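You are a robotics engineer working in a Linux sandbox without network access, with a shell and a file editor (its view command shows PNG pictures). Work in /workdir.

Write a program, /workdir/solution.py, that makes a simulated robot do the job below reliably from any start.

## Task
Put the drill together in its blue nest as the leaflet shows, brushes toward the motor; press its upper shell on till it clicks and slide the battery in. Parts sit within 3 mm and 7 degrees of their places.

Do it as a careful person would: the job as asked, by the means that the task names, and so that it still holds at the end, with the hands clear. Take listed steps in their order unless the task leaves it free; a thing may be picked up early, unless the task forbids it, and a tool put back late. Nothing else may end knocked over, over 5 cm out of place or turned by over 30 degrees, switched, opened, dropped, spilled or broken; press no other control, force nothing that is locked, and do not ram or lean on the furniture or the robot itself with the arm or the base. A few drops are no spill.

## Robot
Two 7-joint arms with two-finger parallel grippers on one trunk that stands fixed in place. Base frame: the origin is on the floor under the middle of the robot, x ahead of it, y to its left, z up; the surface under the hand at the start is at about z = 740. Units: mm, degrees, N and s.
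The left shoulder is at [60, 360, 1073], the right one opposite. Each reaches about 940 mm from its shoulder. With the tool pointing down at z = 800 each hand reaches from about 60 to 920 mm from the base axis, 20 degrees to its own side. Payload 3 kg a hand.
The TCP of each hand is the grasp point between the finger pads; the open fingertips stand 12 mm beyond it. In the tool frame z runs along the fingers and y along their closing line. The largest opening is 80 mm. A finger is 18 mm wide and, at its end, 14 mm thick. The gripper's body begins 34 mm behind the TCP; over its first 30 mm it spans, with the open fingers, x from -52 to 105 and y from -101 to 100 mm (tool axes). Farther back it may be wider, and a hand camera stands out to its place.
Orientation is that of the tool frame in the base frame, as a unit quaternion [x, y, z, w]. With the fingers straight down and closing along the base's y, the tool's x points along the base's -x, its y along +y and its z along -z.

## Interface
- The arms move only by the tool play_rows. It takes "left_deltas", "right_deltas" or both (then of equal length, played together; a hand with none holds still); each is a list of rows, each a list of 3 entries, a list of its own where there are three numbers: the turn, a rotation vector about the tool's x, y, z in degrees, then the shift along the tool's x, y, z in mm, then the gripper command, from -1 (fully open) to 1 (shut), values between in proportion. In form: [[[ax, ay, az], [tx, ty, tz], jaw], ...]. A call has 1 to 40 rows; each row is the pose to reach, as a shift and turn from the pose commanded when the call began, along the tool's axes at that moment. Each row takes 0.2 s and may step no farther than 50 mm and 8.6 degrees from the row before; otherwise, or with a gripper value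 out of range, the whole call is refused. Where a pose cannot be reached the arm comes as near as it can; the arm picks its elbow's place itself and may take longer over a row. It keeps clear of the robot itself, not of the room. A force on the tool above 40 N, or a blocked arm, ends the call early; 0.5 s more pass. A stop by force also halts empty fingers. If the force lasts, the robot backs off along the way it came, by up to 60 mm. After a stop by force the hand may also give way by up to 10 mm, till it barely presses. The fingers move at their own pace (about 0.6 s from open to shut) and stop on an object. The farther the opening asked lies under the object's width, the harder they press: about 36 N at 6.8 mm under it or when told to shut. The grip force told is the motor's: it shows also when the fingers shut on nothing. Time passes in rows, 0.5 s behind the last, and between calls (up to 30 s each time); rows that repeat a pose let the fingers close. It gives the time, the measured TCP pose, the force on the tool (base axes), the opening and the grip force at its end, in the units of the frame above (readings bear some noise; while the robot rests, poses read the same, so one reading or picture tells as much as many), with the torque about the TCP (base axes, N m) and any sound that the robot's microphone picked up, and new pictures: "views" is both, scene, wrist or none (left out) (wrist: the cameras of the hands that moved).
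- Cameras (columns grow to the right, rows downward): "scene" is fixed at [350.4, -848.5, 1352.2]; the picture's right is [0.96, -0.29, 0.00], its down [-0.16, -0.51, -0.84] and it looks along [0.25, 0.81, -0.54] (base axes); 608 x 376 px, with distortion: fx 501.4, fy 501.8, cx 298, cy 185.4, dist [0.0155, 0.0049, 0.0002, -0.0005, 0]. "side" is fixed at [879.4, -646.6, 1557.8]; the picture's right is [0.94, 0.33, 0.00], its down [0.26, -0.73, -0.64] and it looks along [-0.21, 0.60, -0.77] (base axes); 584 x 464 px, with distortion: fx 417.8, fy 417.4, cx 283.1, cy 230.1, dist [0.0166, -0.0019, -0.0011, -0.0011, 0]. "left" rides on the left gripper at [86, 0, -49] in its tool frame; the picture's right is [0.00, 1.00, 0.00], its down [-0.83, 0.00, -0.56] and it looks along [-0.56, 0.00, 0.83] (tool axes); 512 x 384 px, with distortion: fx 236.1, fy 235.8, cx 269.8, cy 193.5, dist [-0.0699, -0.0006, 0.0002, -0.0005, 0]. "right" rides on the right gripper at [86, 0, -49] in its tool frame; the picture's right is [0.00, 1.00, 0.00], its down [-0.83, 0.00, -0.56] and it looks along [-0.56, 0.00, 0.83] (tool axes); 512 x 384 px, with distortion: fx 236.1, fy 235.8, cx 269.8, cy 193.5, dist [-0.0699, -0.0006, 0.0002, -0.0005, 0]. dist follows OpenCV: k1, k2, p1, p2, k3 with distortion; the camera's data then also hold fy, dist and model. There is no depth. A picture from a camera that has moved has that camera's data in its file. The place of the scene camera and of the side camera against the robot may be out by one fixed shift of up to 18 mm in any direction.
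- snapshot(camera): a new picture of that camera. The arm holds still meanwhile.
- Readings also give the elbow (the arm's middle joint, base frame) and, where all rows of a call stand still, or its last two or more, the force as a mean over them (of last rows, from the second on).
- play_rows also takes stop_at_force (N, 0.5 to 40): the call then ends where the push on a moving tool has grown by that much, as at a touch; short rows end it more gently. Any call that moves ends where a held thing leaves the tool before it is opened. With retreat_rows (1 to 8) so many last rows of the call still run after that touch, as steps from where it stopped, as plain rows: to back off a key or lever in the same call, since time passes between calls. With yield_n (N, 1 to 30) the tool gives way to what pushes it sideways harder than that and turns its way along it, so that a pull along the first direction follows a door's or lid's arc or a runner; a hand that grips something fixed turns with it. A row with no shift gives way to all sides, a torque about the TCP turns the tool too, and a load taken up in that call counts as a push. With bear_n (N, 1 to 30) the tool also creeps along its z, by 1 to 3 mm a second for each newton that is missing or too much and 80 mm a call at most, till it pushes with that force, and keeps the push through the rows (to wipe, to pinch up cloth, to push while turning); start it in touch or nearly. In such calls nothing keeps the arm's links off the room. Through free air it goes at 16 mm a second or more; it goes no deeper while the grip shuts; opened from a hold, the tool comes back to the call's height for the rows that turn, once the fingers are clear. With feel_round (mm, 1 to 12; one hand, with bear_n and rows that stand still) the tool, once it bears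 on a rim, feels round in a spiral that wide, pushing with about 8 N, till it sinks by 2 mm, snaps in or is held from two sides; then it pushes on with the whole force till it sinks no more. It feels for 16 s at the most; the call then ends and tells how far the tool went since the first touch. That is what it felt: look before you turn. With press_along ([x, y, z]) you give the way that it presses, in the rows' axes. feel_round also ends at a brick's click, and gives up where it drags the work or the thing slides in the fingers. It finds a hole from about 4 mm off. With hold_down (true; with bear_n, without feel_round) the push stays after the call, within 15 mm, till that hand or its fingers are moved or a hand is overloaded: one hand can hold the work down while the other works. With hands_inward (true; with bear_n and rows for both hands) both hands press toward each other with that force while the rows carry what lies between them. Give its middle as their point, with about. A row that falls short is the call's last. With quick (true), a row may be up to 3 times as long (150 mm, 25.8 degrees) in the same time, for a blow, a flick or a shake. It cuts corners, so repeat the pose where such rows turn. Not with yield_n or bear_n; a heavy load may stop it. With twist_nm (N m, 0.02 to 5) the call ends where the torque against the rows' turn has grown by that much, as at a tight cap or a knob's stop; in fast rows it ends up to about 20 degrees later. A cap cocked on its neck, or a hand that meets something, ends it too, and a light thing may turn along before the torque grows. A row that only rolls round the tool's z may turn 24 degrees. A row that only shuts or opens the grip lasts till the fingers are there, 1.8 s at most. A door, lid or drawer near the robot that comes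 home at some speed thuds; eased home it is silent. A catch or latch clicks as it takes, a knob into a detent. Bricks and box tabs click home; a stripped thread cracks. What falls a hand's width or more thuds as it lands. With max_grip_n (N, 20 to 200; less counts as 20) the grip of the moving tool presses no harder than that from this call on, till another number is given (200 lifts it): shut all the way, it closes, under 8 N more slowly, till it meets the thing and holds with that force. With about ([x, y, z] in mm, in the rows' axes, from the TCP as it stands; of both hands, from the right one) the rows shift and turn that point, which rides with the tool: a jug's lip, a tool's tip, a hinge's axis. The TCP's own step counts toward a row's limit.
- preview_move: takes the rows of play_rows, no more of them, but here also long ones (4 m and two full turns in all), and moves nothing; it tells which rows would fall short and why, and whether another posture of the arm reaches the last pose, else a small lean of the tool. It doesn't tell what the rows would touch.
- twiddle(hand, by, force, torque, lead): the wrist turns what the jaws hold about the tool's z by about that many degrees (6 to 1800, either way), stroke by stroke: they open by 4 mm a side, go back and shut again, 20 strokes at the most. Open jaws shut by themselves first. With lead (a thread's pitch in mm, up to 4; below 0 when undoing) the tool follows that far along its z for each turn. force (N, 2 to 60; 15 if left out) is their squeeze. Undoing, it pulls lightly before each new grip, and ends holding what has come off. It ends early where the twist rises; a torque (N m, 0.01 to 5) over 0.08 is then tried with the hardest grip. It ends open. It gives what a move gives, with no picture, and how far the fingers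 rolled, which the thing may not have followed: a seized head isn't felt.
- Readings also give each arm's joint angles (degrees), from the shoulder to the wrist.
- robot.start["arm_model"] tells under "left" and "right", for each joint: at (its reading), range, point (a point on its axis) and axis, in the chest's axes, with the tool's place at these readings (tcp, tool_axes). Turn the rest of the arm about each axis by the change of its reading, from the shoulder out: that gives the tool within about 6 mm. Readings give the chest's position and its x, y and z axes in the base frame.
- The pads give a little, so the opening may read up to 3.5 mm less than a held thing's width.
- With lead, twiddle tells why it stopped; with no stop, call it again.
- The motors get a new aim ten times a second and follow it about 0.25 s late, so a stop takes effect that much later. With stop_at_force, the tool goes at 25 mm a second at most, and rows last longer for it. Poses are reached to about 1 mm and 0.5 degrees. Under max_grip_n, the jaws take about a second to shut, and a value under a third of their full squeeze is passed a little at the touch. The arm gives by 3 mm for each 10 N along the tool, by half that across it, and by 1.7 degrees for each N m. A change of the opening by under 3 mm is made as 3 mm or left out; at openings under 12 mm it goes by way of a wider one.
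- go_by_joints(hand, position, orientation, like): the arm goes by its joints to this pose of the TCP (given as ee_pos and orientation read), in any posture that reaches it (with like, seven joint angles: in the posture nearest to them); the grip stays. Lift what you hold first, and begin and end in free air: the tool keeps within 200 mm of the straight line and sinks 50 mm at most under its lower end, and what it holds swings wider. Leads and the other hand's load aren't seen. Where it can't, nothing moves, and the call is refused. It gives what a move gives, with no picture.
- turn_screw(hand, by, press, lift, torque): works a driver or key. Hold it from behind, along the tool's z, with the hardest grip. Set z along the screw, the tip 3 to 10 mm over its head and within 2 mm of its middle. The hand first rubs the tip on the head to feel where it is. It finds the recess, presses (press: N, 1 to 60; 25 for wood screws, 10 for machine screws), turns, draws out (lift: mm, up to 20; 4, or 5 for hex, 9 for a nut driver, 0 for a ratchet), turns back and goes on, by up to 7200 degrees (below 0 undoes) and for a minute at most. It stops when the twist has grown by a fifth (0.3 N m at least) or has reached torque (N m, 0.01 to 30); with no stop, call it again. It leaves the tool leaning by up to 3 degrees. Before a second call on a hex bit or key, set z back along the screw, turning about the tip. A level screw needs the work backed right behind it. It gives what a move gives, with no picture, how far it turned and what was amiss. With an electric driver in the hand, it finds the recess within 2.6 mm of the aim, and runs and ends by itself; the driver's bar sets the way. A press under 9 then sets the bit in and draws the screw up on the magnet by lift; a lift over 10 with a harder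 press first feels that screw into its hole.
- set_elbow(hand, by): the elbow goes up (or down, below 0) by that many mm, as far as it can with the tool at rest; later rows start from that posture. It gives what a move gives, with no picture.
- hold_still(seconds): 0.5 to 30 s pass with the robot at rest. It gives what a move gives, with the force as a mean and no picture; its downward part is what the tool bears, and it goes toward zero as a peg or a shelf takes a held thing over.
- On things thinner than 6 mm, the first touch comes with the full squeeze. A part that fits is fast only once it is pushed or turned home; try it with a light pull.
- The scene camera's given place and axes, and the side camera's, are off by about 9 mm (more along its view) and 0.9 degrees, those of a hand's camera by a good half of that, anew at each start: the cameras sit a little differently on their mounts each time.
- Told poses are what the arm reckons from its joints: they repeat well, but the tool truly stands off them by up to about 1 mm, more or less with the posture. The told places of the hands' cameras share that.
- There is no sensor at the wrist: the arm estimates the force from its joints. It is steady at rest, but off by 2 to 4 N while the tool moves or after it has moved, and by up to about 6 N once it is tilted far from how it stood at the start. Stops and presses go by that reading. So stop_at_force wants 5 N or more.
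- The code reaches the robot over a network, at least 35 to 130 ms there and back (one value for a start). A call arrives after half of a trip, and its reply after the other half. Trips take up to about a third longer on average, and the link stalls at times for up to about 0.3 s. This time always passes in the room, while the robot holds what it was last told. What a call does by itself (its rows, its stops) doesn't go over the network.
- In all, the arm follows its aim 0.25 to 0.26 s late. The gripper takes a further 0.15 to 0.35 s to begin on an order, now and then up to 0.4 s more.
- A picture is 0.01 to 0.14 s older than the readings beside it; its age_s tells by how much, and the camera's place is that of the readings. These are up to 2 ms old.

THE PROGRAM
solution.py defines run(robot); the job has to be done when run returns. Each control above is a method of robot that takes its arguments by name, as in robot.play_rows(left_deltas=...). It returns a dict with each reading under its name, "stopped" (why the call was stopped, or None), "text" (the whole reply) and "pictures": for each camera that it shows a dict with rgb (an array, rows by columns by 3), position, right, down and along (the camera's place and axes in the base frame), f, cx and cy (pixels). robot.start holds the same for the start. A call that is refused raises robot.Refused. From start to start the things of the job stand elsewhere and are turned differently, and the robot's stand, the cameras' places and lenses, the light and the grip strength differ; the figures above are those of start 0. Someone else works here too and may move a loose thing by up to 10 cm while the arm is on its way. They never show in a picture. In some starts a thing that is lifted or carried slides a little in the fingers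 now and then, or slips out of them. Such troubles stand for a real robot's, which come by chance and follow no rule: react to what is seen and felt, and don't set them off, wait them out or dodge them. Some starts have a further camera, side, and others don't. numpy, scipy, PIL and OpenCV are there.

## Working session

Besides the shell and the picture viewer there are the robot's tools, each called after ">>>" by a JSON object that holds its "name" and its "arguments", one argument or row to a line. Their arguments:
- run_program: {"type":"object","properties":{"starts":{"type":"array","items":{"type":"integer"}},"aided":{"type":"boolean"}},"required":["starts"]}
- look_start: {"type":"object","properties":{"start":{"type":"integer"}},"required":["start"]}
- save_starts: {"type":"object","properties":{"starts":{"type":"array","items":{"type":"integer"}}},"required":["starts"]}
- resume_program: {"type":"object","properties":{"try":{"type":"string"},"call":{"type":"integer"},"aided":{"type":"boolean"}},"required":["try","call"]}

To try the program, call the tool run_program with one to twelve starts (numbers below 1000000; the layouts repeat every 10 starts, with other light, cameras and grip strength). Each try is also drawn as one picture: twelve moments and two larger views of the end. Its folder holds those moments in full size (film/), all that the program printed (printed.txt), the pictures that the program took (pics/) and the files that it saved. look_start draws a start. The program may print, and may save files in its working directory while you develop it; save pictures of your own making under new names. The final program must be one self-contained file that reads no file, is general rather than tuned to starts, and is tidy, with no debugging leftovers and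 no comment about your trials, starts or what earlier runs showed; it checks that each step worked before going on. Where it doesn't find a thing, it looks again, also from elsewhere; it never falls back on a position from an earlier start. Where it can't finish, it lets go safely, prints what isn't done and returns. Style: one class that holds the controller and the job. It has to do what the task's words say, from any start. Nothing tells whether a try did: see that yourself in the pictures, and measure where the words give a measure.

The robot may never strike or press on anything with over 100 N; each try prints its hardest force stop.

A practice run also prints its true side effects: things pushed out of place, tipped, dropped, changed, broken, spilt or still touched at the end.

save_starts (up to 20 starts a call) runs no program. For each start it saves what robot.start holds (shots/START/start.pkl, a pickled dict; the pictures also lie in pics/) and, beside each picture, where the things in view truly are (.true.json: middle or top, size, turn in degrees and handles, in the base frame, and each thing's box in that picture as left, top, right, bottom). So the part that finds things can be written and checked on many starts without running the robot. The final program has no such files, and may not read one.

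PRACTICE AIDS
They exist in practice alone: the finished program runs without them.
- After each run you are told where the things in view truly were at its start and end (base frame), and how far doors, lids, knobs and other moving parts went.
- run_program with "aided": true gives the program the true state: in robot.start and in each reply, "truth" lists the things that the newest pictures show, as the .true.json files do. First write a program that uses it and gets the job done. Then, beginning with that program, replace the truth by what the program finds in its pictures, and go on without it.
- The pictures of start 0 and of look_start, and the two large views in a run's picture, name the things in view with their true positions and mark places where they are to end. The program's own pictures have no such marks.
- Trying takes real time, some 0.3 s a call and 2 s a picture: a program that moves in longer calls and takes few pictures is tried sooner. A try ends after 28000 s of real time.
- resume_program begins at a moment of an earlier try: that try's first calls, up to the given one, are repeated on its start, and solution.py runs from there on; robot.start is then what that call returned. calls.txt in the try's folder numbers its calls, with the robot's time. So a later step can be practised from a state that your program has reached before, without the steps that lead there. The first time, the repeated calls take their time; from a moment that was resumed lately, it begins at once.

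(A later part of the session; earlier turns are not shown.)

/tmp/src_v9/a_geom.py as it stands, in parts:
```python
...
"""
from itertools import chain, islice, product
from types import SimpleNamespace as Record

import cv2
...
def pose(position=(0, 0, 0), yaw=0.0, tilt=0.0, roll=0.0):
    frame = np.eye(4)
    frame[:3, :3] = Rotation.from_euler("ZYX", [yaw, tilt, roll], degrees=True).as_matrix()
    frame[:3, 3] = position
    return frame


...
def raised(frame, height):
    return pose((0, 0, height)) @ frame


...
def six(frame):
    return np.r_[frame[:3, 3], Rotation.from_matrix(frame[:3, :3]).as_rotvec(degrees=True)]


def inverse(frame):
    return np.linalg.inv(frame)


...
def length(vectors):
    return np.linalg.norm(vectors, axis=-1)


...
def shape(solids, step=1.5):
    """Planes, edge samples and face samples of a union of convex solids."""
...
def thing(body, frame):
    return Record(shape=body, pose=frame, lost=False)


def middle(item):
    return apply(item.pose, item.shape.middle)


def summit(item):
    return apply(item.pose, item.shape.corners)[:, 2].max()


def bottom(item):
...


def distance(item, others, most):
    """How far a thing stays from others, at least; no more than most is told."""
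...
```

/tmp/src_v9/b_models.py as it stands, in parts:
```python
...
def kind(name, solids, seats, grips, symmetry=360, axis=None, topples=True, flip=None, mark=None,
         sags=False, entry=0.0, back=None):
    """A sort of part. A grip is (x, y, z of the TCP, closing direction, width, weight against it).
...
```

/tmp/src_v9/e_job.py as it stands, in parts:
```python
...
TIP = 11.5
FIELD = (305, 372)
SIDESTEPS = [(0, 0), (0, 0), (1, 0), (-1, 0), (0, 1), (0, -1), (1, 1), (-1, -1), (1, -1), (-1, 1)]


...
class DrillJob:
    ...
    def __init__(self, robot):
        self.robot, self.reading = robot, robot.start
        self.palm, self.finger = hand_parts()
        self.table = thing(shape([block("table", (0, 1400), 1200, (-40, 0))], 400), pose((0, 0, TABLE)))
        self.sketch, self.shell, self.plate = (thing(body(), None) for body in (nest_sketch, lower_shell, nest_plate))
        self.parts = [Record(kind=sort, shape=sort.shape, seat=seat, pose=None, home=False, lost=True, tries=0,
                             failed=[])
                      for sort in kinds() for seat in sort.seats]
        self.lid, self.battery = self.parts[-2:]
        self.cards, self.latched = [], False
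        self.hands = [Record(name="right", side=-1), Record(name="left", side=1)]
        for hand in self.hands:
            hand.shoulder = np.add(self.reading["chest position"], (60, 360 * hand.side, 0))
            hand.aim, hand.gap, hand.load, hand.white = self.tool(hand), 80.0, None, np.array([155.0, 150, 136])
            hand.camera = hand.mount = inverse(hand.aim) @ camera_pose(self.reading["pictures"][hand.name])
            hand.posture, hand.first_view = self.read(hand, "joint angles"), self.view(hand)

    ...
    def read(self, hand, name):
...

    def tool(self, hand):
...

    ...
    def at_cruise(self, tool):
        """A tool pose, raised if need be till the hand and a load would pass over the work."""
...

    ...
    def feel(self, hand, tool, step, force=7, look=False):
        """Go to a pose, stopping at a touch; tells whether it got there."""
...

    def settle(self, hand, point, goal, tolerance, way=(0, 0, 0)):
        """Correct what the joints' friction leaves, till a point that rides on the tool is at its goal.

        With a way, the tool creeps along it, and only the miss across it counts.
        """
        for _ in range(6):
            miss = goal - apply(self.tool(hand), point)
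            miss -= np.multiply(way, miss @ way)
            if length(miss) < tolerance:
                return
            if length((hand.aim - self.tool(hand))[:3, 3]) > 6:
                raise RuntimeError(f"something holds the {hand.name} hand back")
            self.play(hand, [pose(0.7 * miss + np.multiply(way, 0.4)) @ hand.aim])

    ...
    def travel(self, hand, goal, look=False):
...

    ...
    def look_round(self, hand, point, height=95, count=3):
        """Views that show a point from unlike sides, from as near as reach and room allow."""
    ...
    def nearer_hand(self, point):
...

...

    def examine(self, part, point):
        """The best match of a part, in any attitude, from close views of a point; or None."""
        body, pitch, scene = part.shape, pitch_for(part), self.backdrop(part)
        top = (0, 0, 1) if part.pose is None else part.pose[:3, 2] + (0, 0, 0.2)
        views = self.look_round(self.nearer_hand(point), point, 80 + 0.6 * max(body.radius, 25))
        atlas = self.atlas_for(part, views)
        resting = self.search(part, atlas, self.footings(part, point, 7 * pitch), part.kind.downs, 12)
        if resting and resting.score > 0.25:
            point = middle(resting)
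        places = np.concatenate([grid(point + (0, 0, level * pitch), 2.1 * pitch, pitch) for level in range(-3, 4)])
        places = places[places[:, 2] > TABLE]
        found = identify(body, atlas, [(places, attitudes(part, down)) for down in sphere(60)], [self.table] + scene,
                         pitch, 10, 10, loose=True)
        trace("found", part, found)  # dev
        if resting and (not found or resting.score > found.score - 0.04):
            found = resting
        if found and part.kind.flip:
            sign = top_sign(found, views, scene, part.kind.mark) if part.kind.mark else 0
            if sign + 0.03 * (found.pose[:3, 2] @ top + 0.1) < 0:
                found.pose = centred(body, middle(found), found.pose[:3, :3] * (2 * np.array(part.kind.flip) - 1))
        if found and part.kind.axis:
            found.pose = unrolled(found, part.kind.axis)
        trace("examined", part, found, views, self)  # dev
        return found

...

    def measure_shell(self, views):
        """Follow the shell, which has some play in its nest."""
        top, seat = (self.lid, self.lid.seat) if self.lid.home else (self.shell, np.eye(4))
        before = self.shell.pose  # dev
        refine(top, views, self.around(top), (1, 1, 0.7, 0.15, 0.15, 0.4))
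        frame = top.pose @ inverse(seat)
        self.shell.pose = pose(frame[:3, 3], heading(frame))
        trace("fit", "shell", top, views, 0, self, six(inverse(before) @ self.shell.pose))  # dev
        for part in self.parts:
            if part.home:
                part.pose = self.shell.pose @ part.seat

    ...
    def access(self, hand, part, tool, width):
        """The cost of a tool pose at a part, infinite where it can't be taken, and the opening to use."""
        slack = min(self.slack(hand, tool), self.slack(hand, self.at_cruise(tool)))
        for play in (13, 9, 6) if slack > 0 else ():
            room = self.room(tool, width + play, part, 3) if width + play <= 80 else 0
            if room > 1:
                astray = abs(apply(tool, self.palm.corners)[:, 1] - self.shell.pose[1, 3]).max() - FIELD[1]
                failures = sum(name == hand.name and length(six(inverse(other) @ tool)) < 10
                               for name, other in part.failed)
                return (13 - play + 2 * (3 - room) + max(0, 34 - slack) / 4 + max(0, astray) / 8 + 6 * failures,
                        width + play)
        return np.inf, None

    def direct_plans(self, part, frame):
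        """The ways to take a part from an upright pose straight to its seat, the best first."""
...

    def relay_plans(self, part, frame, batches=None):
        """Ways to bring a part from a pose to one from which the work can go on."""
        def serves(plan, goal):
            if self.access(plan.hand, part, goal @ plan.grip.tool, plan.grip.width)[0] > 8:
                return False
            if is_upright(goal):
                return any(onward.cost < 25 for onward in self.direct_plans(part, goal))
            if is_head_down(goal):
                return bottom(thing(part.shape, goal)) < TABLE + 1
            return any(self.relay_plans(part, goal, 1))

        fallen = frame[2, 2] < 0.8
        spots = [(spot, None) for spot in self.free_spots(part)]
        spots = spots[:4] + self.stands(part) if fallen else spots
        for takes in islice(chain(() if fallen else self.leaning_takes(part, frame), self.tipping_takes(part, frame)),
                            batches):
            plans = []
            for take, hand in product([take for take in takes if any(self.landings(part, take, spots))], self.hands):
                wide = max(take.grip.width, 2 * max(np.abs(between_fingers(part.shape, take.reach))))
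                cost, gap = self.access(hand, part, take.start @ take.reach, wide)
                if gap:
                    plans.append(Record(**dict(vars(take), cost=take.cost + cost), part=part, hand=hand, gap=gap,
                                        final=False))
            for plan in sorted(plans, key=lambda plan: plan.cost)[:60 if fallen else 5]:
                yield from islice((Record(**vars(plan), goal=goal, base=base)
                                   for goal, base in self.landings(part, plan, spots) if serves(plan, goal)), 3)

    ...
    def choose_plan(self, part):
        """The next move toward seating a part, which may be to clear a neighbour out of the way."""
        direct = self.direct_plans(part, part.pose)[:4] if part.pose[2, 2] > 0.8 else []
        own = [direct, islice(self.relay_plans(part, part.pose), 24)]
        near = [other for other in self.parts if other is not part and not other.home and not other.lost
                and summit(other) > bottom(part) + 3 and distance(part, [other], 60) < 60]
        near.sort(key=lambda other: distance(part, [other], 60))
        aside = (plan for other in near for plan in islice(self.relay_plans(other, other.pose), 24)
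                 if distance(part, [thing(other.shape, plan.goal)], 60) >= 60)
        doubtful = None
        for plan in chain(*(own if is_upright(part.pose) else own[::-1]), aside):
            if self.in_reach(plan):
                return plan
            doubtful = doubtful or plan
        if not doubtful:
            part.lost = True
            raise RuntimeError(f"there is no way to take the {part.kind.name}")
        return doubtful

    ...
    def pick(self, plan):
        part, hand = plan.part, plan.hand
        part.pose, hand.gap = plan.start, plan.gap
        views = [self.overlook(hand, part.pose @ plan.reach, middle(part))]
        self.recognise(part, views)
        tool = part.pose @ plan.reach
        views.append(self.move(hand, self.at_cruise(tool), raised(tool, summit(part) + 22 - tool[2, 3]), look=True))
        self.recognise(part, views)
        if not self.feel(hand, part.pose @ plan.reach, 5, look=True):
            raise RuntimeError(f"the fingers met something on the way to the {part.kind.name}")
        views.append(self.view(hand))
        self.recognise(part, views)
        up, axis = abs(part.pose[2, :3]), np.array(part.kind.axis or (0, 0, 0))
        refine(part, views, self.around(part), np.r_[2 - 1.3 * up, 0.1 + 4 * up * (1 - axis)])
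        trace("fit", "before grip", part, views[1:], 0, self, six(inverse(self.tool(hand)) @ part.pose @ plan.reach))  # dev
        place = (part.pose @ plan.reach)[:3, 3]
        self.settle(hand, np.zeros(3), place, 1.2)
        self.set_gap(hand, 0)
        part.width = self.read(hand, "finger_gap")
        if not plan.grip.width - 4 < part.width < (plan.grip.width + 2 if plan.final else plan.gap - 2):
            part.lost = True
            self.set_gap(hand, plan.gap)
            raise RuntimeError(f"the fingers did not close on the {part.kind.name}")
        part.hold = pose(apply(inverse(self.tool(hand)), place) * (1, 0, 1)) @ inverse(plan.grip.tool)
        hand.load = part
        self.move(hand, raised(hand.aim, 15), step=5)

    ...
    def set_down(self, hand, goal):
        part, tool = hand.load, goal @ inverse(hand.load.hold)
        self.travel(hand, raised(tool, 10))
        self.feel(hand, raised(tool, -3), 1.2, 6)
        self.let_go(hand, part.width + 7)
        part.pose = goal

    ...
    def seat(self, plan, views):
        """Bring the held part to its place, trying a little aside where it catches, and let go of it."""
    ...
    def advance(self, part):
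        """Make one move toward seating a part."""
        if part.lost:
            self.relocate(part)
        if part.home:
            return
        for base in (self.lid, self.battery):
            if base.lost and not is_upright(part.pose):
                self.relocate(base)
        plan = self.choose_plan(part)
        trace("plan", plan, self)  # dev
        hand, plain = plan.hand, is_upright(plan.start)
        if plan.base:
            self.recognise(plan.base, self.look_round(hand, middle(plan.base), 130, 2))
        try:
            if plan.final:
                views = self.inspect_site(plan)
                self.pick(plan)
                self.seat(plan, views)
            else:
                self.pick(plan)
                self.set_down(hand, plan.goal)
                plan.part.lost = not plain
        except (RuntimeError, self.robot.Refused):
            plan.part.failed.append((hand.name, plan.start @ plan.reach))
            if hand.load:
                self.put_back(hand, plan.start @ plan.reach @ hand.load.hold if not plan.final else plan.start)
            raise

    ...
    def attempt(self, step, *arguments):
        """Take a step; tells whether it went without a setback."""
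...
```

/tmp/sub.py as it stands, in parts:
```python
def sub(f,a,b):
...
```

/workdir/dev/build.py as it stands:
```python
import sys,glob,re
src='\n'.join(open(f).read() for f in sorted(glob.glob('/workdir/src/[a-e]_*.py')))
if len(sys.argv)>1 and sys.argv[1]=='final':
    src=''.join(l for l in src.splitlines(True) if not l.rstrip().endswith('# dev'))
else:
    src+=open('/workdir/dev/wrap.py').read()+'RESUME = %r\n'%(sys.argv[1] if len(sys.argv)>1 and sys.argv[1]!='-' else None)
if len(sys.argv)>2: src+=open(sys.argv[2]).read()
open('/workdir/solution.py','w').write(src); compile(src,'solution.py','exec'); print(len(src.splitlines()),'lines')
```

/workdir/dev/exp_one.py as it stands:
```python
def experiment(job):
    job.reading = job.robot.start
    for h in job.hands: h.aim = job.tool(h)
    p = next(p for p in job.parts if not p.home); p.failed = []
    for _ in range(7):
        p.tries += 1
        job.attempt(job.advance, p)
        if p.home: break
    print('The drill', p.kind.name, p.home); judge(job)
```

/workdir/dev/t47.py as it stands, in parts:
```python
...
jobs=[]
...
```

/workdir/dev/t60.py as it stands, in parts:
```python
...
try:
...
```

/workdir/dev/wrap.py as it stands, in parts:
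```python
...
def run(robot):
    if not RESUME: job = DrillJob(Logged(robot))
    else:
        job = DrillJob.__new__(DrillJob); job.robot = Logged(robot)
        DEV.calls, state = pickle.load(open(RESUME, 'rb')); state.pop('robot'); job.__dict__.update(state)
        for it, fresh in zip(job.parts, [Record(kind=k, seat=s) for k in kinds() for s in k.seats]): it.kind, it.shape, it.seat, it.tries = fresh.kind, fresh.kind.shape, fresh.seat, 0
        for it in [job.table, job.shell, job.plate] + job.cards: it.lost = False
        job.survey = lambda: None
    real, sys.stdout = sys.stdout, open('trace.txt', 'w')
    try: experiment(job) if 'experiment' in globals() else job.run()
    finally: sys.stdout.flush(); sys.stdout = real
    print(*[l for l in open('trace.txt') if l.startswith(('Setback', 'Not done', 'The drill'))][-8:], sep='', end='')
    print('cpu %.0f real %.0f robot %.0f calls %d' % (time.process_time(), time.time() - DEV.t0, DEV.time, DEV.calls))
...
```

```bash
cd /workdir; cat /tmp/sub.py; cat > /tmp/p10.py <<'E'
exec(open('/tmp/sub.py').read())
f='/workdir/src/e_job.py'
sub('/workdir/src/a_geom.py','from itertools import chain, islice, product\n','from itertools import chain, islice, product\nfrom time import process_time\n')
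sub(f,'FIELD = (305, 372)\n','FIELD = (305, 372)\nPLANNING_SECONDS = 150\n')
sub(f,'self.cards, self.latched = [], False','self.cards, self.latched, self.bump = [], False, None')
sub(f,'''    def settle(self, hand, point, goal''','''    def descend(self, hand, tool, look=False):
        """Go down through what ought to be free air; the place of a touch is kept, to be looked into."""
        if not self.feel(hand, tool, 5, look=look):
            self.bump = tool[:3, 3]
            raise RuntimeError(f"the {hand.name} hand met something on its way down")

    def settle(self, hand, point, goal''')
sub(f,'''        if not self.feel(hand, part.pose @ plan.reach, 5, look=True):
            raise RuntimeError(f"the fingers met something on the way to the {part.kind.name}")
''','''        self.descend(hand, part.pose @ plan.reach, look=True)
''')
sub(f,'''        self.travel(hand, raised(tool, 10))
''','''        self.travel(hand, self.at_cruise(tool))
        self.descend(hand, raised(tool, 10))
''')
sub(f,'''    def examine(self, part, point):''','''    def close_views(self, part, point):
        return self.look_round(self.nearer_hand(point), point, 80 + 0.6 * max(part.shape.radius, 25))

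    def examine(self, part, point):''')
sub(f,'''        views = self.look_round(self.nearer_hand(point), point, 80 + 0.6 * max(body.radius, 25))
''','''        views = self.close_views(part, point)
''')
sub(f,'''    def measure_shell(self, views):''','''    def review(self, place):
        """Check the loose parts that may have been moved to a place, and find those anew that are gone."""
        for part in self.parts:
            if not part.home and not part.lost and length(middle(part) - place) < part.shape.radius + 150:
                self.attempt(self.recognise, part, self.close_views(part, middle(part)))
                if part.lost:
                    self.attempt(self.relocate, part)

    def measure_shell(self, views):''')
sub(f,'''        for play in (13, 9, 6) if slack > 0 else ():
''','''        failures = sum(name == hand.name and length(six(inverse(other) @ tool)) < 10 for name, other in part.failed)
        for play in (13, 9, 6) if slack > 0 and failures < 4 else ():
''')
sub(f,'''                failures = sum(name == hand.name and length(six(inverse(other) @ tool)) < 10
                               for name, other in part.failed)
''','')
sub(f,'''    def relay_plans(self, part, frame, batches=None):
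        """Ways to bring a part from a pose to one from which the work can go on."""
        def serves(plan, goal):
            if self.access(plan.hand, part, goal @ plan.grip.tool, plan.grip.width)[0] > 8:
''','''    def relay_plans(self, part, frame, batches=None, deadline=None):
        """Ways to bring a part from a pose to one from which the work can go on, as far as found in good time."""
        def serves(plan, goal):
            if process_time() > deadline or self.access(plan.hand, part, goal @ plan.grip.tool, plan.grip.width)[0] > 8:
''')
sub(f,'''            return any(self.relay_plans(part, goal, 1))

        fallen = frame[2, 2] < 0.8
''','''            return any(self.relay_plans(part, goal, 1, deadline))

        fallen, deadline = frame[2, 2] < 0.8, deadline or process_time() + PLANNING_SECONDS
''')
sub(f,'''        """The next move toward seating a part, which may be to clear a neighbour out of the way."""
        direct = self.direct_plans(part, part.pose)[:4] if part.pose[2, 2] > 0.8 else []
        own = [direct, islice(self.relay_plans(part, part.pose), 24)]
        near = [other for other in self.parts if other is not part and not other.home and not other.lost
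                and summit(other) > bottom(part) + 3 and distance(part, [other], 60) < 60]
        near.sort(key=lambda other: distance(part, [other], 60))
        aside = (plan for other in near for plan in islice(self.relay_plans(other, other.pose), 24)
                 if distance(part, [thing(other.shape, plan.goal)], 60) >= 60)
''','''        """The next move toward seating a part, which may be to clear a neighbour from it or from its seat."""
        seated = thing(part.shape, self.shell.pose @ part.seat @ part.kind.entry)
        direct = self.direct_plans(part, part.pose)[:4] if part.pose[2, 2] > 0.8 else []
        blocked = not self.direct_plans(part, seated.pose)
        own, crowded = ([], seated) if blocked else ([direct, islice(self.relay_plans(part, part.pose), 24)], part)
        near = [other for other in self.parts if other is not part and not other.home and not other.lost
                and summit(other) > bottom(crowded) + 3 and distance(crowded, [other], 60) < 60]
        near.sort(key=lambda other: distance(crowded, [other], 60))
        aside = (plan for other in near for plan in islice(self.relay_plans(other, other.pose), 24)
                 if distance(crowded, [thing(other.shape, plan.goal)], 60) >= 60)
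''')
sub(f,'''raise RuntimeError(f"there is no way to take the {part.kind.name}")''','''raise RuntimeError(f"there is no way to {'seat' if blocked else 'take'} the {part.kind.name}")''')
sub(f,'''        """Make one move toward seating a part."""
''','''        """Make one move toward seating a part."""
        bump, self.bump = self.bump, None
        if bump is not None:
            self.review(bump)
''')
E
python3 /tmp/p10.py && sed -i 's/job.survey = lambda: None/job.survey = lambda: None; job.bump = None/' dev/wrap.py && diff /tmp/src_v9/e_job.py src/e_job.py | wc -l; awk 'length>120' src/*.py | grep -v "# dev$"
export OMP_NUM_THREADS=1 OPENBLAS_NUM_THREADS=1; (cd /tmp/w; timeout 400 python3 /workdir/dev/t60.py 2>&1 | tail -8); cat dev/t48.py | head -40
```

```text
def sub(f,a,b):
    f='/workdir/src/'+f; s=open(f).read(); assert s.count(a)==1,(f,a,s.count(a)); open(f,'w').write(s.replace(a,b))
  File "<string>", line 144 in room
  File "<string>", line 535 in access
  File "<string>", line 645 in relay_plans
  File "<string>", line 635 in serves
  File "<string>", line 651 in <genexpr>
  File "<string>", line 650 in relay_plans
  File "<string>", line 672 in choose_plan
  File "/workdir/dev/t60.py", line 14 in <module>
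exec(open('/workdir/dev/t47.py').read())
import copy
refine=lambda *a,**k:1
class Dry(DrillJob):
    def survey(s): pass
    def view(s,h): return None
    def play(s,h,tools,look=False,**o):
        h.aim=tools[-1]; s.worst=min(s.worst,min(s.slack(h,t) for t in tools)); return True
    def tool(s,h): return h.aim
    def read(s,h,name):
        return {'joint angles':np.zeros(7),'finger_gap':s.width}[name]
    def park(s,h):
        spot=[660,330*h.side,TABLE+540]
        if length(h.aim[:3,3]-spot)<20: return
        if h.aim[2,3]<TABLE+270: s.cross(h,tool_pose([560,200*h.side,TABLE+280,0,0,0]))
        h.aim=tool_pose([*spot,0,0,0])
    def in_reach(s,plan): s.width=plan.grip.width; s.n+=1; s.costs.append((round(plan.cost),plan.part.kind.name,middle(plan.part)[:2].round())); return True
    def recognise(s,*a): pass
    def measure_shell(s,*a): pass
    def inspect_hold(s,*a): pass
    def relocate(s,p): p.lost=False
    def verify(s,h,p,v): p.home=True; p.pose=s.shell.pose@p.seat
    def press_lid(s): s.latched=True
    def attempt(s,step,*a):
        try: step(*a)
        except RuntimeError as e:
            s.trouble.append(str(e)+(' at %s yaw %.0f'%(middle(a[0])[:2].round(),heading(a[0].pose)) if a and hasattr(a[0],'kind') else ''))
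            if a and hasattr(a[0],'kind'): a[0].tries+=5
            return False
        return True
def layout(seed):
    rng=np.random.default_rng(seed); base=jobs[seed%10]; j=Dry.__new__(Dry); j.__dict__.update(base.__dict__); j.robot=Record(Refused=KeyError)
    j.parts=[Record(**vars(p)) for p in base.parts]; j.lid,j.battery=j.parts[-2:]; j.hands=[Record(**vars(h)) for h in base.hands]
    j.worst,j.n,j.trouble,j.costs,j.latched=0,0,[],[],False
    for h in j.hands: h.aim=tool_pose([660,330*h.side,TABLE+540,0,0,0]); h.load=None
    done=[]; y0=j.shell.pose[1,3]
    for p in sorted(j.parts,key=lambda p:-p.shape.radius):
        p.lost=p.home=False; p.tries=0; p.failed=[]
        while True:
            spot=np.array([rng.uniform(390,925),rng.uniform(max(y0-310,-395),min(y0+365,355)),TABLE]); p.pose=standing(p.shape,spot,pose(yaw=rng.uniform(0,360))[:3,:3])Traceback (most recent call last):
  File "/tmp/p10.py", line 3, in <module>
    sub('/workdir/src/a_geom.py','from itertools import chain, islice, product\n','from itertools import chain, islice, product\nfrom time import process_time\n')
    ~~~^^^^^^^^^^^^^^^^^^^^^^^^^^^^^^^^^^^^^^^^^^^^^^^^^^^^^^^^^^^^^^^^^^^^^^^^^^^^^^^^^^^^^^^^^^^^^^^^^^^^^^^^^^^^^^^^^^^^^^^^^^^^^^^^^^^^^^^^^^^^^^^^^^^^^^^^^^^
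  File "<string>", line 2, in sub
FileNotFoundError: [Errno 2] No such file or directory: '/workdir/src//workdir/src/a_geom.py'
```

```bash
cd /workdir; sed -i "s#/workdir/src/##g" /tmp/p10.py; python3 /tmp/p10.py && sed -i 's/job.survey = lambda: None$/job.survey = lambda: None; job.bump = None/' dev/wrap.py && diff /tmp/src_v9/e_job.py src/e_job.py | wc -l; awk 'length>120' src/*.py | grep -v "# dev$"
export OMP_NUM_THREADS=1 OPENBLAS_NUM_THREADS=1; (cd /tmp/w; timeout 400 python3 /workdir/dev/t60.py 2>&1 | tail -8); tail -n +41 dev/t48.py; grep -n "bump" dev/wrap.py
```

```text
94
[(array([ 683.63, -126.07,  770.1 ]), np.True_), (array([ 712.43, -126.11,  770.1 ]), np.True_)]
#0 found brush holder ('[679 -131 773]', -81, 0.4)
#0 EXAMINED brush holder [679 -131 773] up [-0.59 -0.23 -0.78] yaw -81 score 0.40 truth [] cpu 14
examine 12.279784917831421 0.5070906404828609
False
there is no way to seat the brush holder
plan 0.03036212921142578
            if length(spot[:2])<936 and apply(p.pose,p.shape.corners)[:,1].min()>y0-385 and clearance(j.plate.shape,apply(inverse(j.plate.pose),p.shape.points@p.pose[:3,:3].T*(1,1,0)+p.pose[:3,3]*(1,1,0)+(0,0,TABLE+3))).min()>1 \
               and all(clearance(c.shape,apply(inverse(c.pose)@p.pose,p.shape.corners)*(1,1,0)+(0,0,3)).min()>16 for c in j.cards) and (not done or distance(p,done,20)>=18): break
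        done.append(p)
    return j
if sys.argv[1]=='run':
  for seed in range(int(sys.argv[2]),int(sys.argv[3])):
    j=layout(seed); t=time.time(); j.assemble()
    print(seed,'OK ' if all(p.home for p in j.parts) else 'FAIL',j.n,'slack %.0f'%j.worst,'%.0fs'%(time.time()-t),max(j.costs,key=lambda c:c[0]) if j.costs else '',sorted(set(j.trouble)) or '',flush=True)
88:        job.survey = lambda: None; job.bump = None
```

```bash
cd /workdir; export OMP_NUM_THREADS=1 OPENBLAS_NUM_THREADS=1; sed -i 's/j.worst,j.n,j.trouble,j.costs,j.latched=0,0,\[\],\[\],False/j.worst,j.n,j.trouble,j.costs,j.latched=0,0,[],[],False; j.bump=None/' dev/t48.py; (cd /tmp/w; nohup timeout 1500 python3 /workdir/dev/t48.py run 0 40 > /tmp/dry10.txt 2>&1 &) ; python3 dev/build.py /workdir/runs/050_start120/state_286.pkl dev/exp_one.py
```

```text
1996 lines
```

>>> {"name": "resume_program", "arguments": {
  "try": "050_start120",
  "call": 286,
  "aided": true
}}

```text
start 120: the program ran to its end; ended at 1019 s after 66 calls; force stops 0; side effects: none; picture: runs/051_start120/film.png
truly, at the start (base frame, mm): gear unit with chuck middle [822.0, 245.0, 760.0], turned -173.0 degrees; drill motor middle [768.0, 60.0, 758.0], turned -47.0 degrees; brass brush holder middle [658.0, 156.0, 752.0], turned 26.0 degrees; brass brush holder middle [881.0, 162.0, 752.0], turned 150.0 degrees; dust filter middle [786.0, -43.0, 753.0], turned 67.0 degrees; red speed slide middle [469.0, 2.0, 751.0], turned -161.0 degrees; white work light middle [567.0, 199.0, 751.0], turned 72.0 degrees; yellow reversing lever middle [499.0, 132.0, 751.0], turned 116.0 degrees; belt clip middle [710.0, 128.0, 751.0], turned -167.0 degrees; trigger switch middle [502.0, 246.0, 756.0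], turned 122.0 degrees; blue capacitor middle [615.0, 105.0, 755.0], turned -46.0 degrees; green control board middle [781.0, -106.0, 756.0], turned 65.0 degrees; grey terminal block middle [629.0, -236.0, 755.0], turned 25.0 degrees; drill battery middle [404.0, -141.0, 764.0], turned -146.0 degrees; upper drill shell middle [702.0, -358.0, 752.0], turned -6.0 degrees; lower drill shell middle [637.0, -84.0, 758.0], turned -90.0 degrees
truly, at the end (base frame, mm): gear unit with chuck middle [822.0, 245.0, 760.0], turned -173.0 degrees; drill motor middle [768.0, 60.0, 758.0], turned -47.0 degrees; brass brush holder middle [685.0, -125.0, 770.0], turned -91.0 degrees; brass brush holder middle [714.0, -125.0, 770.0], turned 90.0 degrees; dust filter middle [699.0, -146.0, 770.0], turned 91.0 degrees; red speed slide middle [480.0, 64.0, 751.0], turned -159.0 degrees; white work light middle [567.0, 199.0, 751.0], turned 72.0 degrees; yellow reversing lever middle [499.0, 132.0, 751.0], turned 116.0 degrees; belt clip middle [710.0, 128.0, 751.0], turned -167.0 degrees; trigger switch middle [502.0, 246.0, 756.0], turned 122.0 degrees; blue capacitor middle [615.0, 105.0, 755.0], turned -46.0 degrees; green control board middle [781.0, -106.0, 756.0], turned 65.0 degrees; grey terminal block middle [629.0, -236.0, 755.0], turned 25.0 degrees; drill battery middle [404.0, -141.0, 764.0], turned -146.0 degrees; upper drill shell middle [702.0, -358.0, 752.0], turned -6.0 degrees; lower drill shell middle [637.0, -84.0, 758.0], turned -90.0 degrees
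Setback: the right hand met something on its way down.
Setback: the speed slide is not where it was.
The drill dust filter True
cpu 33 real 357 robot 1019 calls 352
```

```bash
cd /workdir; grep -v "^#[0-9]*   \. " runs/051_start120/trace.txt | cut -c1-200; cat /tmp/dry10.txt | cut -c1-200
```

```text
#287 PLAN dust filter right cost 1 at [440 62 768 68 -0 0] w 30 43   cpu 2 t 0
#288   fit shell support 0.00 delta [-0.13 0.01 0.30 0.00 0.00 -0.00]
#289   recognise dust filter [0.45, -0.04] newest 0.45 shares [1.00]
#290   recognise dust filter [0.57, -0.08] newest 0.73 shares [1.00 1.00]
Setback: the right hand met something on its way down.
#295   recognise dust filter [0.49, -0.04] newest 0.46 shares [1.00 1.00 1.00]
#298 note parked right [-1.40 10.30 5.10 74.40 -1.10 95.30 3.40] None
#301   recognise reversing lever [0.73, 0.26, 0.64, 0.3] newest 0.69 shares [1.00 1.00 1.00]
#305   recognise speed slide [-0.21, -0.21, -0.21, -0.21] newest -0.21 shares [1.00 1.00 1.00]
Setback: the speed slide is not where it was.
#309 found speed slide None
#321 found speed slide ('[480 64 751]', -159, 0.74)
#321 EXAMINED speed slide [480 64 751] up [0.00 -0.00 1.00] yaw -159 score 0.73 truth [([480.0, 64.0, 751.0], -159.0, 0)] cpu 27
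#323 note parked left [5.20 10.40 -2.80 74.30 0.60 95.30 2.60] None
#324 PLAN dust filter right cost 4 at [440 62 771 158 -0 -0] w 7 20  to [440 -20 770 158 0 0] cpu 28 t 958
#325   recognise dust filter [0.57, -0.11] newest 0.57 shares [1.00]
#326   recognise dust filter [0.46, -0.15] newest 0.38 shares [1.00 1.00]
#327   recognise dust filter [0.48, -0.13] newest 0.49 shares [1.00 1.00 1.00]
#327   fit before grip support 0.00 delta [0.55 2.49 2.99 -0.28 0.31 -0.33]
#337 PLAN dust filter right cost 1 at [440 -20 767 68 0 0] w 30 43   cpu 30 t 985
#338   fit shell support 0.00 delta [0.15 -0.22 -0.21 0.00 0.00 0.04]
#339   recognise dust filter [0.46, -0.03] newest 0.46 shares [1.00]
#340   recognise dust filter [0.58, -0.09] newest 0.69 shares [1.00 1.00]
#341   recognise dust filter [0.63, -0.08] newest 0.75 shares [1.00 1.00 1.00]
#341   fit before grip support 0.00 delta [-0.34 0.26 -0.45 -0.30 0.06 0.21]
#344   fit in hand support 0.00 delta [-0.08 0.01 -0.05 -0.19 0.16 0.23]
#345   fit in hand support 0.00 delta [-0.11 0.01 -0.04 -0.14 0.24 0.15]
#345   fit shell support 0.00 delta [0.07 -0.04 0.08 0.00 0.00 0.08]
#346 note over [-0.12 0.11 18.51 0.24 0.24 0.14]
#347 note down dust filter [0.18 0.21 -0.19 0.24 0.24 0.14]
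#351   fit seated dust filter support 0.78 delta [1.69 -0.26 1.00 0.62 -3.76 0.45]
The drill dust filter True
JUDGE brush h [0.2 0.4 -0.0] y-1 t0 | brush h [0.2 0.6 -0.0] y-0 t0 | dust fi [0.3 -0.1 0.0] y1 t0
[ 390.3  -393.52  749.91] [922.56 353.17 764.78]
0 OK  17 slack 0 3s (17, 'brush holder', array([886., 260.])) 
1 OK  18 slack 0 4s (17, 'upper shell', array([664., 201.])) 
2 OK  17 slack 0 6s (12, 'gear unit', array([729., 260.])) 
3 OK  16 slack -4 5s (18, 'gear unit', array([ 804., -373.])) 
4 OK  17 slack 0 4s (22, 'reversing lever', array([835., 224.])) 
5 OK  17 slack 0 4s (21, 'reversing lever', array([893., 275.])) 
6 OK  15 slack 0 4s (12, 'upper shell', array([590., 273.])) 
7 OK  16 slack 0 5s (16, 'upper shell', array([724., 288.])) 
8 OK  17 slack -1 5s (15, 'upper shell', array([565., 273.])) 
9 OK  17 slack 0 6s (12, 'gear unit', array([809., 273.])) 
10 OK  18 slack -1 5s (17, 'reversing lever', array([718., 265.])) 
11 OK  17 slack 0 7s (37, 'work light', array([913., 195.])) 
12 OK  19 slack -4 6s (21, 'trigger switch', array([896., 230.])) 
13 OK  16 slack -3 5s (21, 'motor', array([806., 267.])) 
14 OK  20 slack 0 6s (12, 'motor', array([440.,   0.])) 
15 OK  16 slack 0 4s (20, 'battery', array([ 871., -334.])) 
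16 OK  17 slack 0 9s (23, 'brush holder', array([777., -47.])) 
17 OK  16 slack 0 4s (14, 'motor', array([577., 349.])) 
18 OK  19 slack 0 5s (11, 'upper shell', array([434., 261.])) 
19 OK  16 slack 0 4s (17, 'battery', array([880., 233.])) 
20 OK  19 slack 0 5s (10, 'motor', array([ 804., -275.])) 
21 OK  18 slack 0 6s (12, 'brush holder', array([824., 231.])) 
22 OK  18 slack -4 7s (17, 'control board', array([846., 253.])) 
23 OK  17 slack 0 6s (26, 'gear unit', array([424., -87.])) 
24 OK  17 slack 0 5s (9, 'speed slide', array([541.,  94.])) 
25 OK  19 slack 0 6s (26, 'brush holder', array([ 876., -304.])) 
26 OK  16 slack 0 4s (14, 'battery', array([709., 279.])) 
27 OK  20 slack 0 6s (25, 'trigger switch', array([ 869., -274.])) 
28 OK  18 slack -1 4s (11, 'motor', array([440.,   0.])) 
29 OK  17 slack -1 4s (24, 'terminal block', array([875., 256.])) 
30 OK  16 slack 0 4s (9, 'reversing lever', array([720., 224.])) 
31 OK  16 slack 0 4s (20, 'reversing lever', array([599., 219.])) 
32 OK  17 slack 0 5s (14, 'battery', array([825., 256.])) 
33 OK  17 slack -0 6s (11, 'reversing lever', array([685., 211.])) 
34 OK  16 slack 0 5s (12, 'dust filter', array([519., 217.])) 
35 OK  16 slack 0 4s (8, 'motor', array([ 476., -117.])) 
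36 OK  16 slack -4 5s (11, 'brush holder', array([790., 103.])) 
37 OK  17 slack 0 4s (19, 'brush holder', array([816., 262.])) 
38 OK  20 slack 0 6s (8, 'brush holder', array([827., 258.])) 
39 OK  19 slack 0 6s (15, 'terminal block', array([861., 268.])) 
```

```bash
cd /workdir; python3 dev/build.py final; cp solution.py /tmp/final_v10.py; rm -rf /tmp/src_v10; cp -r src /tmp/src_v10; awk 'length>120' solution.py | wc -l; grep -n "# dev\|trace(\|open(\|pickle\|truth" solution.py; python3 -m pyflakes solution.py 2>&1 | head; grep -c "^class " solution.py
```

```text
1860 lines
0
873:        if len(rivals) < alike and all(np.trace(turn.T @ other) < 2.4 for other in rivals):
python3.13: No module named pyflakes
1
```

>>> {"name": "run_program", "arguments": {
  "starts": [126,127,128,129,130,131]
}}

```text
start 126: the program ran to its end; ended at 971 s after 432 calls; force stops 0; side effects: none; picture: runs/052_start126/film.png
truly, at the start (base frame, mm): gear unit with chuck middle [768.0, 188.0, 760.0], turned -89.0 degrees; drill motor middle [594.0, 199.0, 758.0], turned 61.0 degrees; brass brush holder middle [752.0, -161.0, 752.0], turned 18.0 degrees; brass brush holder middle [922.0, 159.0, 752.0], turned -159.0 degrees; dust filter middle [667.0, 192.0, 753.0], turned -162.0 degrees; red speed slide middle [458.0, -82.0, 751.0], turned 169.0 degrees; white work light middle [419.0, -42.0, 751.0], turned 56.0 degrees; yellow reversing lever middle [770.0, -88.0, 751.0], turned -140.0 degrees; belt clip middle [535.0, 177.0, 751.0], turned 96.0 degrees; trigger switch middle [413.0, 136.0, 756.0], turned -144.0 degrees; blue capacitor middle [554.0, -221.0, 755.0], turned -149.0 degrees; green control board middle [655.0, 75.0, 756.0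], turned 82.0 degrees; grey terminal block middle [641.0, -223.0, 755.0], turned -105.0 degrees; drill battery middle [418.0, -159.0, 764.0], turned 117.0 degrees; upper drill shell middle [595.0, -366.0, 752.0], turned 70.0 degrees; lower drill shell middle [637.0, -84.0, 758.0], turned -90.0 degrees
truly, at the end (base frame, mm): gear unit with chuck middle [699.0, -8.0, 770.0], turned -89.0 degrees; drill motor middle [700.0, -106.0, 770.0], turned -90.0 degrees; brass brush holder middle [685.0, -125.0, 770.0], turned -90.0 degrees; brass brush holder middle [714.0, -125.0, 770.0], turned 90.0 degrees; dust filter middle [699.0, -147.0, 770.0], turned 90.0 degrees; red speed slide middle [727.0, -43.0, 770.0], turned -90.0 degrees; white work light middle [672.0, -33.0, 770.0], turned 90.0 degrees; yellow reversing lever middle [658.0, -68.0, 769.0], turned 10.0 degrees; belt clip middle [581.0, -135.0, 770.0], turned -170.0 degrees; trigger switch middle [641.0, -87.0, 770.0], turned -80.0 degrees; blue capacitor middle [619.0, -103.0, 769.0], turned 147.0 degrees; green control board middle [604.0, -105.0, 770.0], turned -81.0 degrees; grey terminal block middle [592.0, -107.0, 769.0], turned -80.0 degrees; drill battery middle [549.0, -115.0, 770.0], turned -80.0 degrees; upper drill shell middle [638.0, -84.0, 782.0], turned -90.0 degrees
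Setback: the brush holder stands otherwise than it seemed.
Setback: the brush holder stands otherwise than it seemed.
Setback: the brush holder stands otherwise than it seemed.
The drill is together.

start 127: the program ran to its end; ended at 1077 s after 456 calls; force stops 0; side effects: none; picture: runs/052_start127/film.png
truly, at the start (base frame, mm): gear unit with chuck middle [765.0, 269.0, 760.0], turned -80.0 degrees; drill motor middle [799.0, 61.0, 758.0], turned -114.0 degrees; brass brush holder middle [571.0, 312.0, 752.0], turned 81.0 degrees; brass brush holder middle [416.0, 52.0, 752.0], turned 46.0 degrees; dust filter middle [482.0, 196.0, 753.0], turned 17.0 degrees; red speed slide middle [481.0, 87.0, 751.0], turned 60.0 degrees; white work light middle [434.0, 139.0, 751.0], turned 141.0 degrees; yellow reversing lever middle [527.0, 249.0, 751.0], turned 1.0 degrees; belt clip middle [696.0, 353.0, 751.0], turned -119.0 degrees; trigger switch middle [689.0, 254.0, 756.0], turned 165.0 degrees; blue capacitor middle [830.0, 252.0, 755.0], turned 41.0 degrees; green control board middle [434.0, -118.0, 756.0], turned 140.0 degrees; grey terminal block middle [721.0, -125.0, 755.0], turned -3.0 degrees; drill battery middle [555.0, -244.0, 764.0], turned 169.0 degrees; upper drill shell middle [712.0, -265.0, 752.0], turned 21.0 degrees; lower drill shell middle [637.0, 16.0, 758.0], turned -90.0 degrees
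truly, at the end (base frame, mm): gear unit with chuck middle [699.0, 93.0, 770.0], turned -89.0 degrees; drill motor middle [699.0, -5.0, 770.0], turned -89.0 degrees; brass brush holder middle [714.0, -24.0, 770.0], turned 90.0 degrees; brass brush holder middle [685.0, -24.0, 770.0], turned -90.0 degrees; dust filter middle [699.0, -46.0, 770.0], turned -90.0 degrees; red speed slide middle [727.0, 57.0, 770.0], turned -90.0 degrees; white work light middle [672.0, 68.0, 770.0], turned 90.0 degrees; yellow reversing lever middle [658.0, 33.0, 769.0], turned 10.0 degrees; belt clip middle [581.0, -34.0, 770.0], turned -170.0 degrees; trigger switch middle [640.0, 14.0, 770.0], turned -80.0 degrees; green control board middle [604.0, -4.0, 770.0], turned -80.0 degrees; grey terminal block middle [592.0, -6.0, 769.0], turned -80.0 degrees; drill battery middle [549.0, -13.0, 770.0], turned -80.0 degrees; upper drill shell middle [638.0, 17.0, 782.0], turned -90.0 degrees
Setback: the brush holder slipped out of the fingers.
Setback: the control board slipped out of the fingers.
The drill is together.

start 128: the program ran to its end; ended at 1103 s after 448 calls; force stops 0; side effects: none; picture: runs/052_start128/film.png
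truly, at the start (base frame, mm): gear unit with chuck middle [817.0, 233.0, 760.0], turned -37.0 degrees; drill motor middle [759.0, 78.0, 758.0], turned 7.0 degrees; brass brush holder middle [766.0, -216.0, 752.0], turned -62.0 degrees; brass brush holder middle [606.0, 201.0, 752.0], turned -16.0 degrees; dust filter middle [659.0, 120.0, 753.0], turned 164.0 degrees; red speed slide middle [483.0, 87.0, 751.0], turned -174.0 degrees; white work light middle [788.0, 135.0, 751.0], turned -143.0 degrees; yellow reversing lever middle [417.0, 256.0, 751.0], turned 3.0 degrees; belt clip middle [470.0, 206.0, 751.0], turned -32.0 degrees; trigger switch middle [391.0, 82.0, 756.0], turned 33.0 degrees; blue capacitor middle [787.0, -23.0, 755.0], turned 55.0 degrees; green control board middle [699.0, -178.0, 756.0], turned 170.0 degrees; grey terminal block middle [718.0, -362.0, 755.0], turned 44.0 degrees; drill battery middle [437.0, -207.0, 764.0], turned 26.0 degrees; upper drill shell middle [588.0, -319.0, 752.0], turned 11.0 degrees; lower drill shell middle [637.0, -84.0, 758.0], turned -90.0 degrees
truly, at the end (base frame, mm): gear unit with chuck middle [699.0, -7.0, 770.0], turned -89.0 degrees; drill motor middle [700.0, -107.0, 770.0], turned -90.0 degrees; brass brush holder middle [714.0, -125.0, 770.0], turned 90.0 degrees; brass brush holder middle [685.0, -125.0, 770.0], turned -90.0 degrees; dust filter middle [699.0, -147.0, 770.0], turned -90.0 degrees; red speed slide middle [727.0, -44.0, 770.0], turned -89.0 degrees; white work light middle [672.0, -33.0, 770.0], turned 91.0 degrees; yellow reversing lever middle [658.0, -68.0, 769.0], turned 10.0 degrees; belt clip middle [581.0, -136.0, 770.0], turned -170.0 degrees; trigger switch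 middle [640.0, -87.0, 770.0], turned -80.0 degrees; blue capacitor middle [619.0, -103.0, 769.0], turned -104.0 degrees; green control board middle [604.0, -106.0, 770.0], turned 100.0 degrees; grey terminal block middle [592.0, -107.0, 769.0], turned 100.0 degrees; drill battery middle [550.0, -115.0, 770.0], turned -80.0 degrees; upper drill shell middle [638.0, -85.0, 782.0], turned -90.0 degrees
Setback: the speed slide slipped out of the fingers.
Setback: the speed slide stands otherwise than it seemed.
Setback: the speed slide stands otherwise than it seemed.
The drill is together.

start 129: the program ran to its end; ended at 865 s after 396 calls; force stops 0; side effects: none; picture: runs/052_start129/film.png
truly, at the start (base frame, mm): gear unit with chuck middle [774.0, 172.0, 760.0], turned 85.0 degrees; drill motor middle [792.0, -4.0, 758.0], turned -92.0 degrees; brass brush holder middle [504.0, 129.0, 752.0], turned 70.0 degrees; brass brush holder middle [662.0, 237.0, 752.0], turned 33.0 degrees; dust filter middle [475.0, 175.0, 753.0], turned -52.0 degrees; red speed slide middle [759.0, 58.0, 751.0], turned -72.0 degrees; white work light middle [575.0, 171.0, 751.0], turned 147.0 degrees; yellow reversing lever middle [478.0, 254.0, 751.0], turned 107.0 degrees; belt clip middle [677.0, 143.0, 751.0], turned -143.0 degrees; trigger switch middle [419.0, 38.0, 756.0], turned -50.0 degrees; blue capacitor middle [660.0, -249.0, 755.0], turned -67.0 degrees; green control board middle [720.0, -247.0, 756.0], turned 160.0 degrees; grey terminal block middle [751.0, -23.0, 755.0], turned -80.0 degrees; drill battery middle [502.0, -312.0, 764.0], turned -35.0 degrees; upper drill shell middle [694.0, -393.0, 752.0], turned 104.0 degrees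; lower drill shell middle [637.0, -84.0, 758.0], turned -90.0 degrees
truly, at the end (base frame, mm): gear unit with chuck middle [699.0, -8.0, 770.0], turned -90.0 degrees; drill motor middle [699.0, -105.0, 770.0], turned -90.0 degrees; brass brush holder middle [714.0, -125.0, 770.0], turned 90.0 degrees; brass brush holder middle [686.0, -126.0, 770.0], turned -90.0 degrees; dust filter middle [699.0, -147.0, 770.0], turned -90.0 degrees; red speed slide middle [727.0, -43.0, 770.0], turned -90.0 degrees; white work light middle [673.0, -33.0, 770.0], turned 90.0 degrees; yellow reversing lever middle [659.0, -68.0, 769.0], turned 10.0 degrees; belt clip middle [581.0, -135.0, 770.0], turned -170.0 degrees; trigger switch middle [640.0, -87.0, 770.0], turned -80.0 degrees; blue capacitor middle [619.0, -103.0, 769.0], turned -131.0 degrees; green control board middle [604.0, -105.0, 770.0], turned 100.0 degrees; grey terminal block middle [592.0, -107.0, 769.0], turned -80.0 degrees; drill battery middle [549.0, -115.0, 770.0], turned -81.0 degrees; upper drill shell middle [638.0, -84.0, 782.0], turned -90.0 degrees
Setback: the brush holder stands otherwise than it seemed.
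Setback: the motor slipped out of the fingers.
The drill is together.

start 130: the program ran to its end; ended at 954 s after 415 calls; force stops 0; side effects: none; picture: runs/052_start130/film.png
truly, at the start (base frame, mm): gear unit with chuck middle [822.0, 246.0, 760.0], turned -173.0 degrees; drill motor middle [768.0, 60.0, 758.0], turned -46.0 degrees; brass brush holder middle [658.0, 156.0, 752.0], turned 26.0 degrees; brass brush holder middle [881.0, 162.0, 752.0], turned 150.0 degrees; dust filter middle [786.0, -42.0, 753.0], turned 67.0 degrees; red speed slide middle [469.0, 2.0, 751.0], turned -161.0 degrees; white work light middle [567.0, 199.0, 751.0], turned 72.0 degrees; yellow reversing lever middle [499.0, 133.0, 751.0], turned 116.0 degrees; belt clip middle [710.0, 128.0, 751.0], turned -167.0 degrees; trigger switch middle [501.0, 246.0, 756.0], turned 122.0 degrees; blue capacitor middle [615.0, 105.0, 755.0], turned -46.0 degrees; green control board middle [781.0, -105.0, 756.0], turned 65.0 degrees; grey terminal block middle [629.0, -236.0, 755.0], turned 25.0 degrees; drill battery middle [404.0, -141.0, 764.0], turned -146.0 degrees; upper drill shell middle [702.0, -358.0, 752.0], turned -6.0 degrees; lower drill shell middle [637.0, -84.0, 758.0], turned -90.0 degrees
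truly, at the end (base frame, mm): gear unit with chuck middle [699.0, -9.0, 770.0], turned -89.0 degrees; drill motor middle [700.0, -106.0, 770.0], turned -91.0 degrees; brass brush holder middle [714.0, -125.0, 770.0], turned 90.0 degrees; brass brush holder middle [686.0, -125.0, 770.0], turned -90.0 degrees; dust filter middle [700.0, -147.0, 770.0], turned 90.0 degrees; red speed slide middle [727.0, -44.0, 770.0], turned -90.0 degrees; white work light middle [672.0, -34.0, 770.0], turned 91.0 degrees; yellow reversing lever middle [658.0, -68.0, 769.0], turned 10.0 degrees; belt clip middle [580.0, -136.0, 770.0], turned -170.0 degrees; trigger switch middle [640.0, -87.0, 770.0], turned -80.0 degrees; blue capacitor middle [619.0, -103.0, 769.0], turned -123.0 degrees; green control board middle [604.0, -105.0, 770.0], turned -80.0 degrees; grey terminal block middle [592.0, -108.0, 769.0], turned 100.0 degrees; drill battery middle [550.0, -115.0, 770.0], turned -80.0 degrees; upper drill shell middle [638.0, -84.0, 782.0], turned -90.0 degrees
Setback: the brush holder stands otherwise than it seemed.
Setback: the work light stands otherwise than it seemed.
Setback: the motor is not where it was.
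The drill is together.

start 131: the program ran to its end; ended at 896 s after 402 calls; force stops 0; side effects: none; picture: runs/052_start131/film.png
truly, at the start (base frame, mm): gear unit with chuck middle [812.0, 172.0, 760.0], turned 37.0 degrees; drill motor middle [854.0, -46.0, 758.0], turned -84.0 degrees; brass brush holder middle [658.0, 97.0, 752.0], turned 88.0 degrees; brass brush holder middle [714.0, 54.0, 752.0], turned 149.0 degrees; dust filter middle [419.0, 7.0, 753.0], turned 9.0 degrees; red speed slide middle [522.0, 23.0, 751.0], turned -19.0 degrees; white work light middle [833.0, -127.0, 751.0], turned 156.0 degrees; yellow reversing lever middle [423.0, -46.0, 751.0], turned 20.0 degrees; belt clip middle [458.0, -222.0, 751.0], turned -54.0 degrees; trigger switch middle [615.0, 121.0, 756.0], turned -88.0 degrees; blue capacitor middle [724.0, 109.0, 755.0], turned 88.0 degrees; green control board middle [833.0, 87.0, 756.0], turned 57.0 degrees; grey terminal block middle [767.0, 79.0, 755.0], turned 39.0 degrees; drill battery middle [558.0, -303.0, 764.0], turned 57.0 degrees; upper drill shell middle [762.0, -393.0, 752.0], turned 96.0 degrees; lower drill shell middle [687.0, -134.0, 758.0], turned -90.0 degrees
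truly, at the end (base frame, mm): gear unit with chuck middle [749.0, -57.0, 770.0], turned -90.0 degrees; drill motor middle [750.0, -156.0, 770.0], turned -90.0 degrees; brass brush holder middle [735.0, -175.0, 770.0], turned -90.0 degrees; brass brush holder middle [764.0, -175.0, 770.0], turned 90.0 degrees; dust filter middle [750.0, -196.0, 770.0], turned -90.0 degrees; red speed slide middle [777.0, -93.0, 770.0], turned -90.0 degrees; white work light middle [722.0, -83.0, 770.0], turned 90.0 degrees; yellow reversing lever middle [708.0, -118.0, 769.0], turned 10.0 degrees; belt clip middle [630.0, -185.0, 770.0], turned -170.0 degrees; trigger switch middle [690.0, -136.0, 770.0], turned -80.0 degrees; blue capacitor middle [669.0, -153.0, 769.0], turned 26.0 degrees; green control board middle [654.0, -155.0, 770.0], turned -80.0 degrees; grey terminal block middle [642.0, -158.0, 769.0], turned -80.0 degrees; drill battery middle [599.0, -164.0, 770.0], turned -80.0 degrees; upper drill shell middle [688.0, -134.0, 782.0], turned -90.0 degrees
The drill is together.
```

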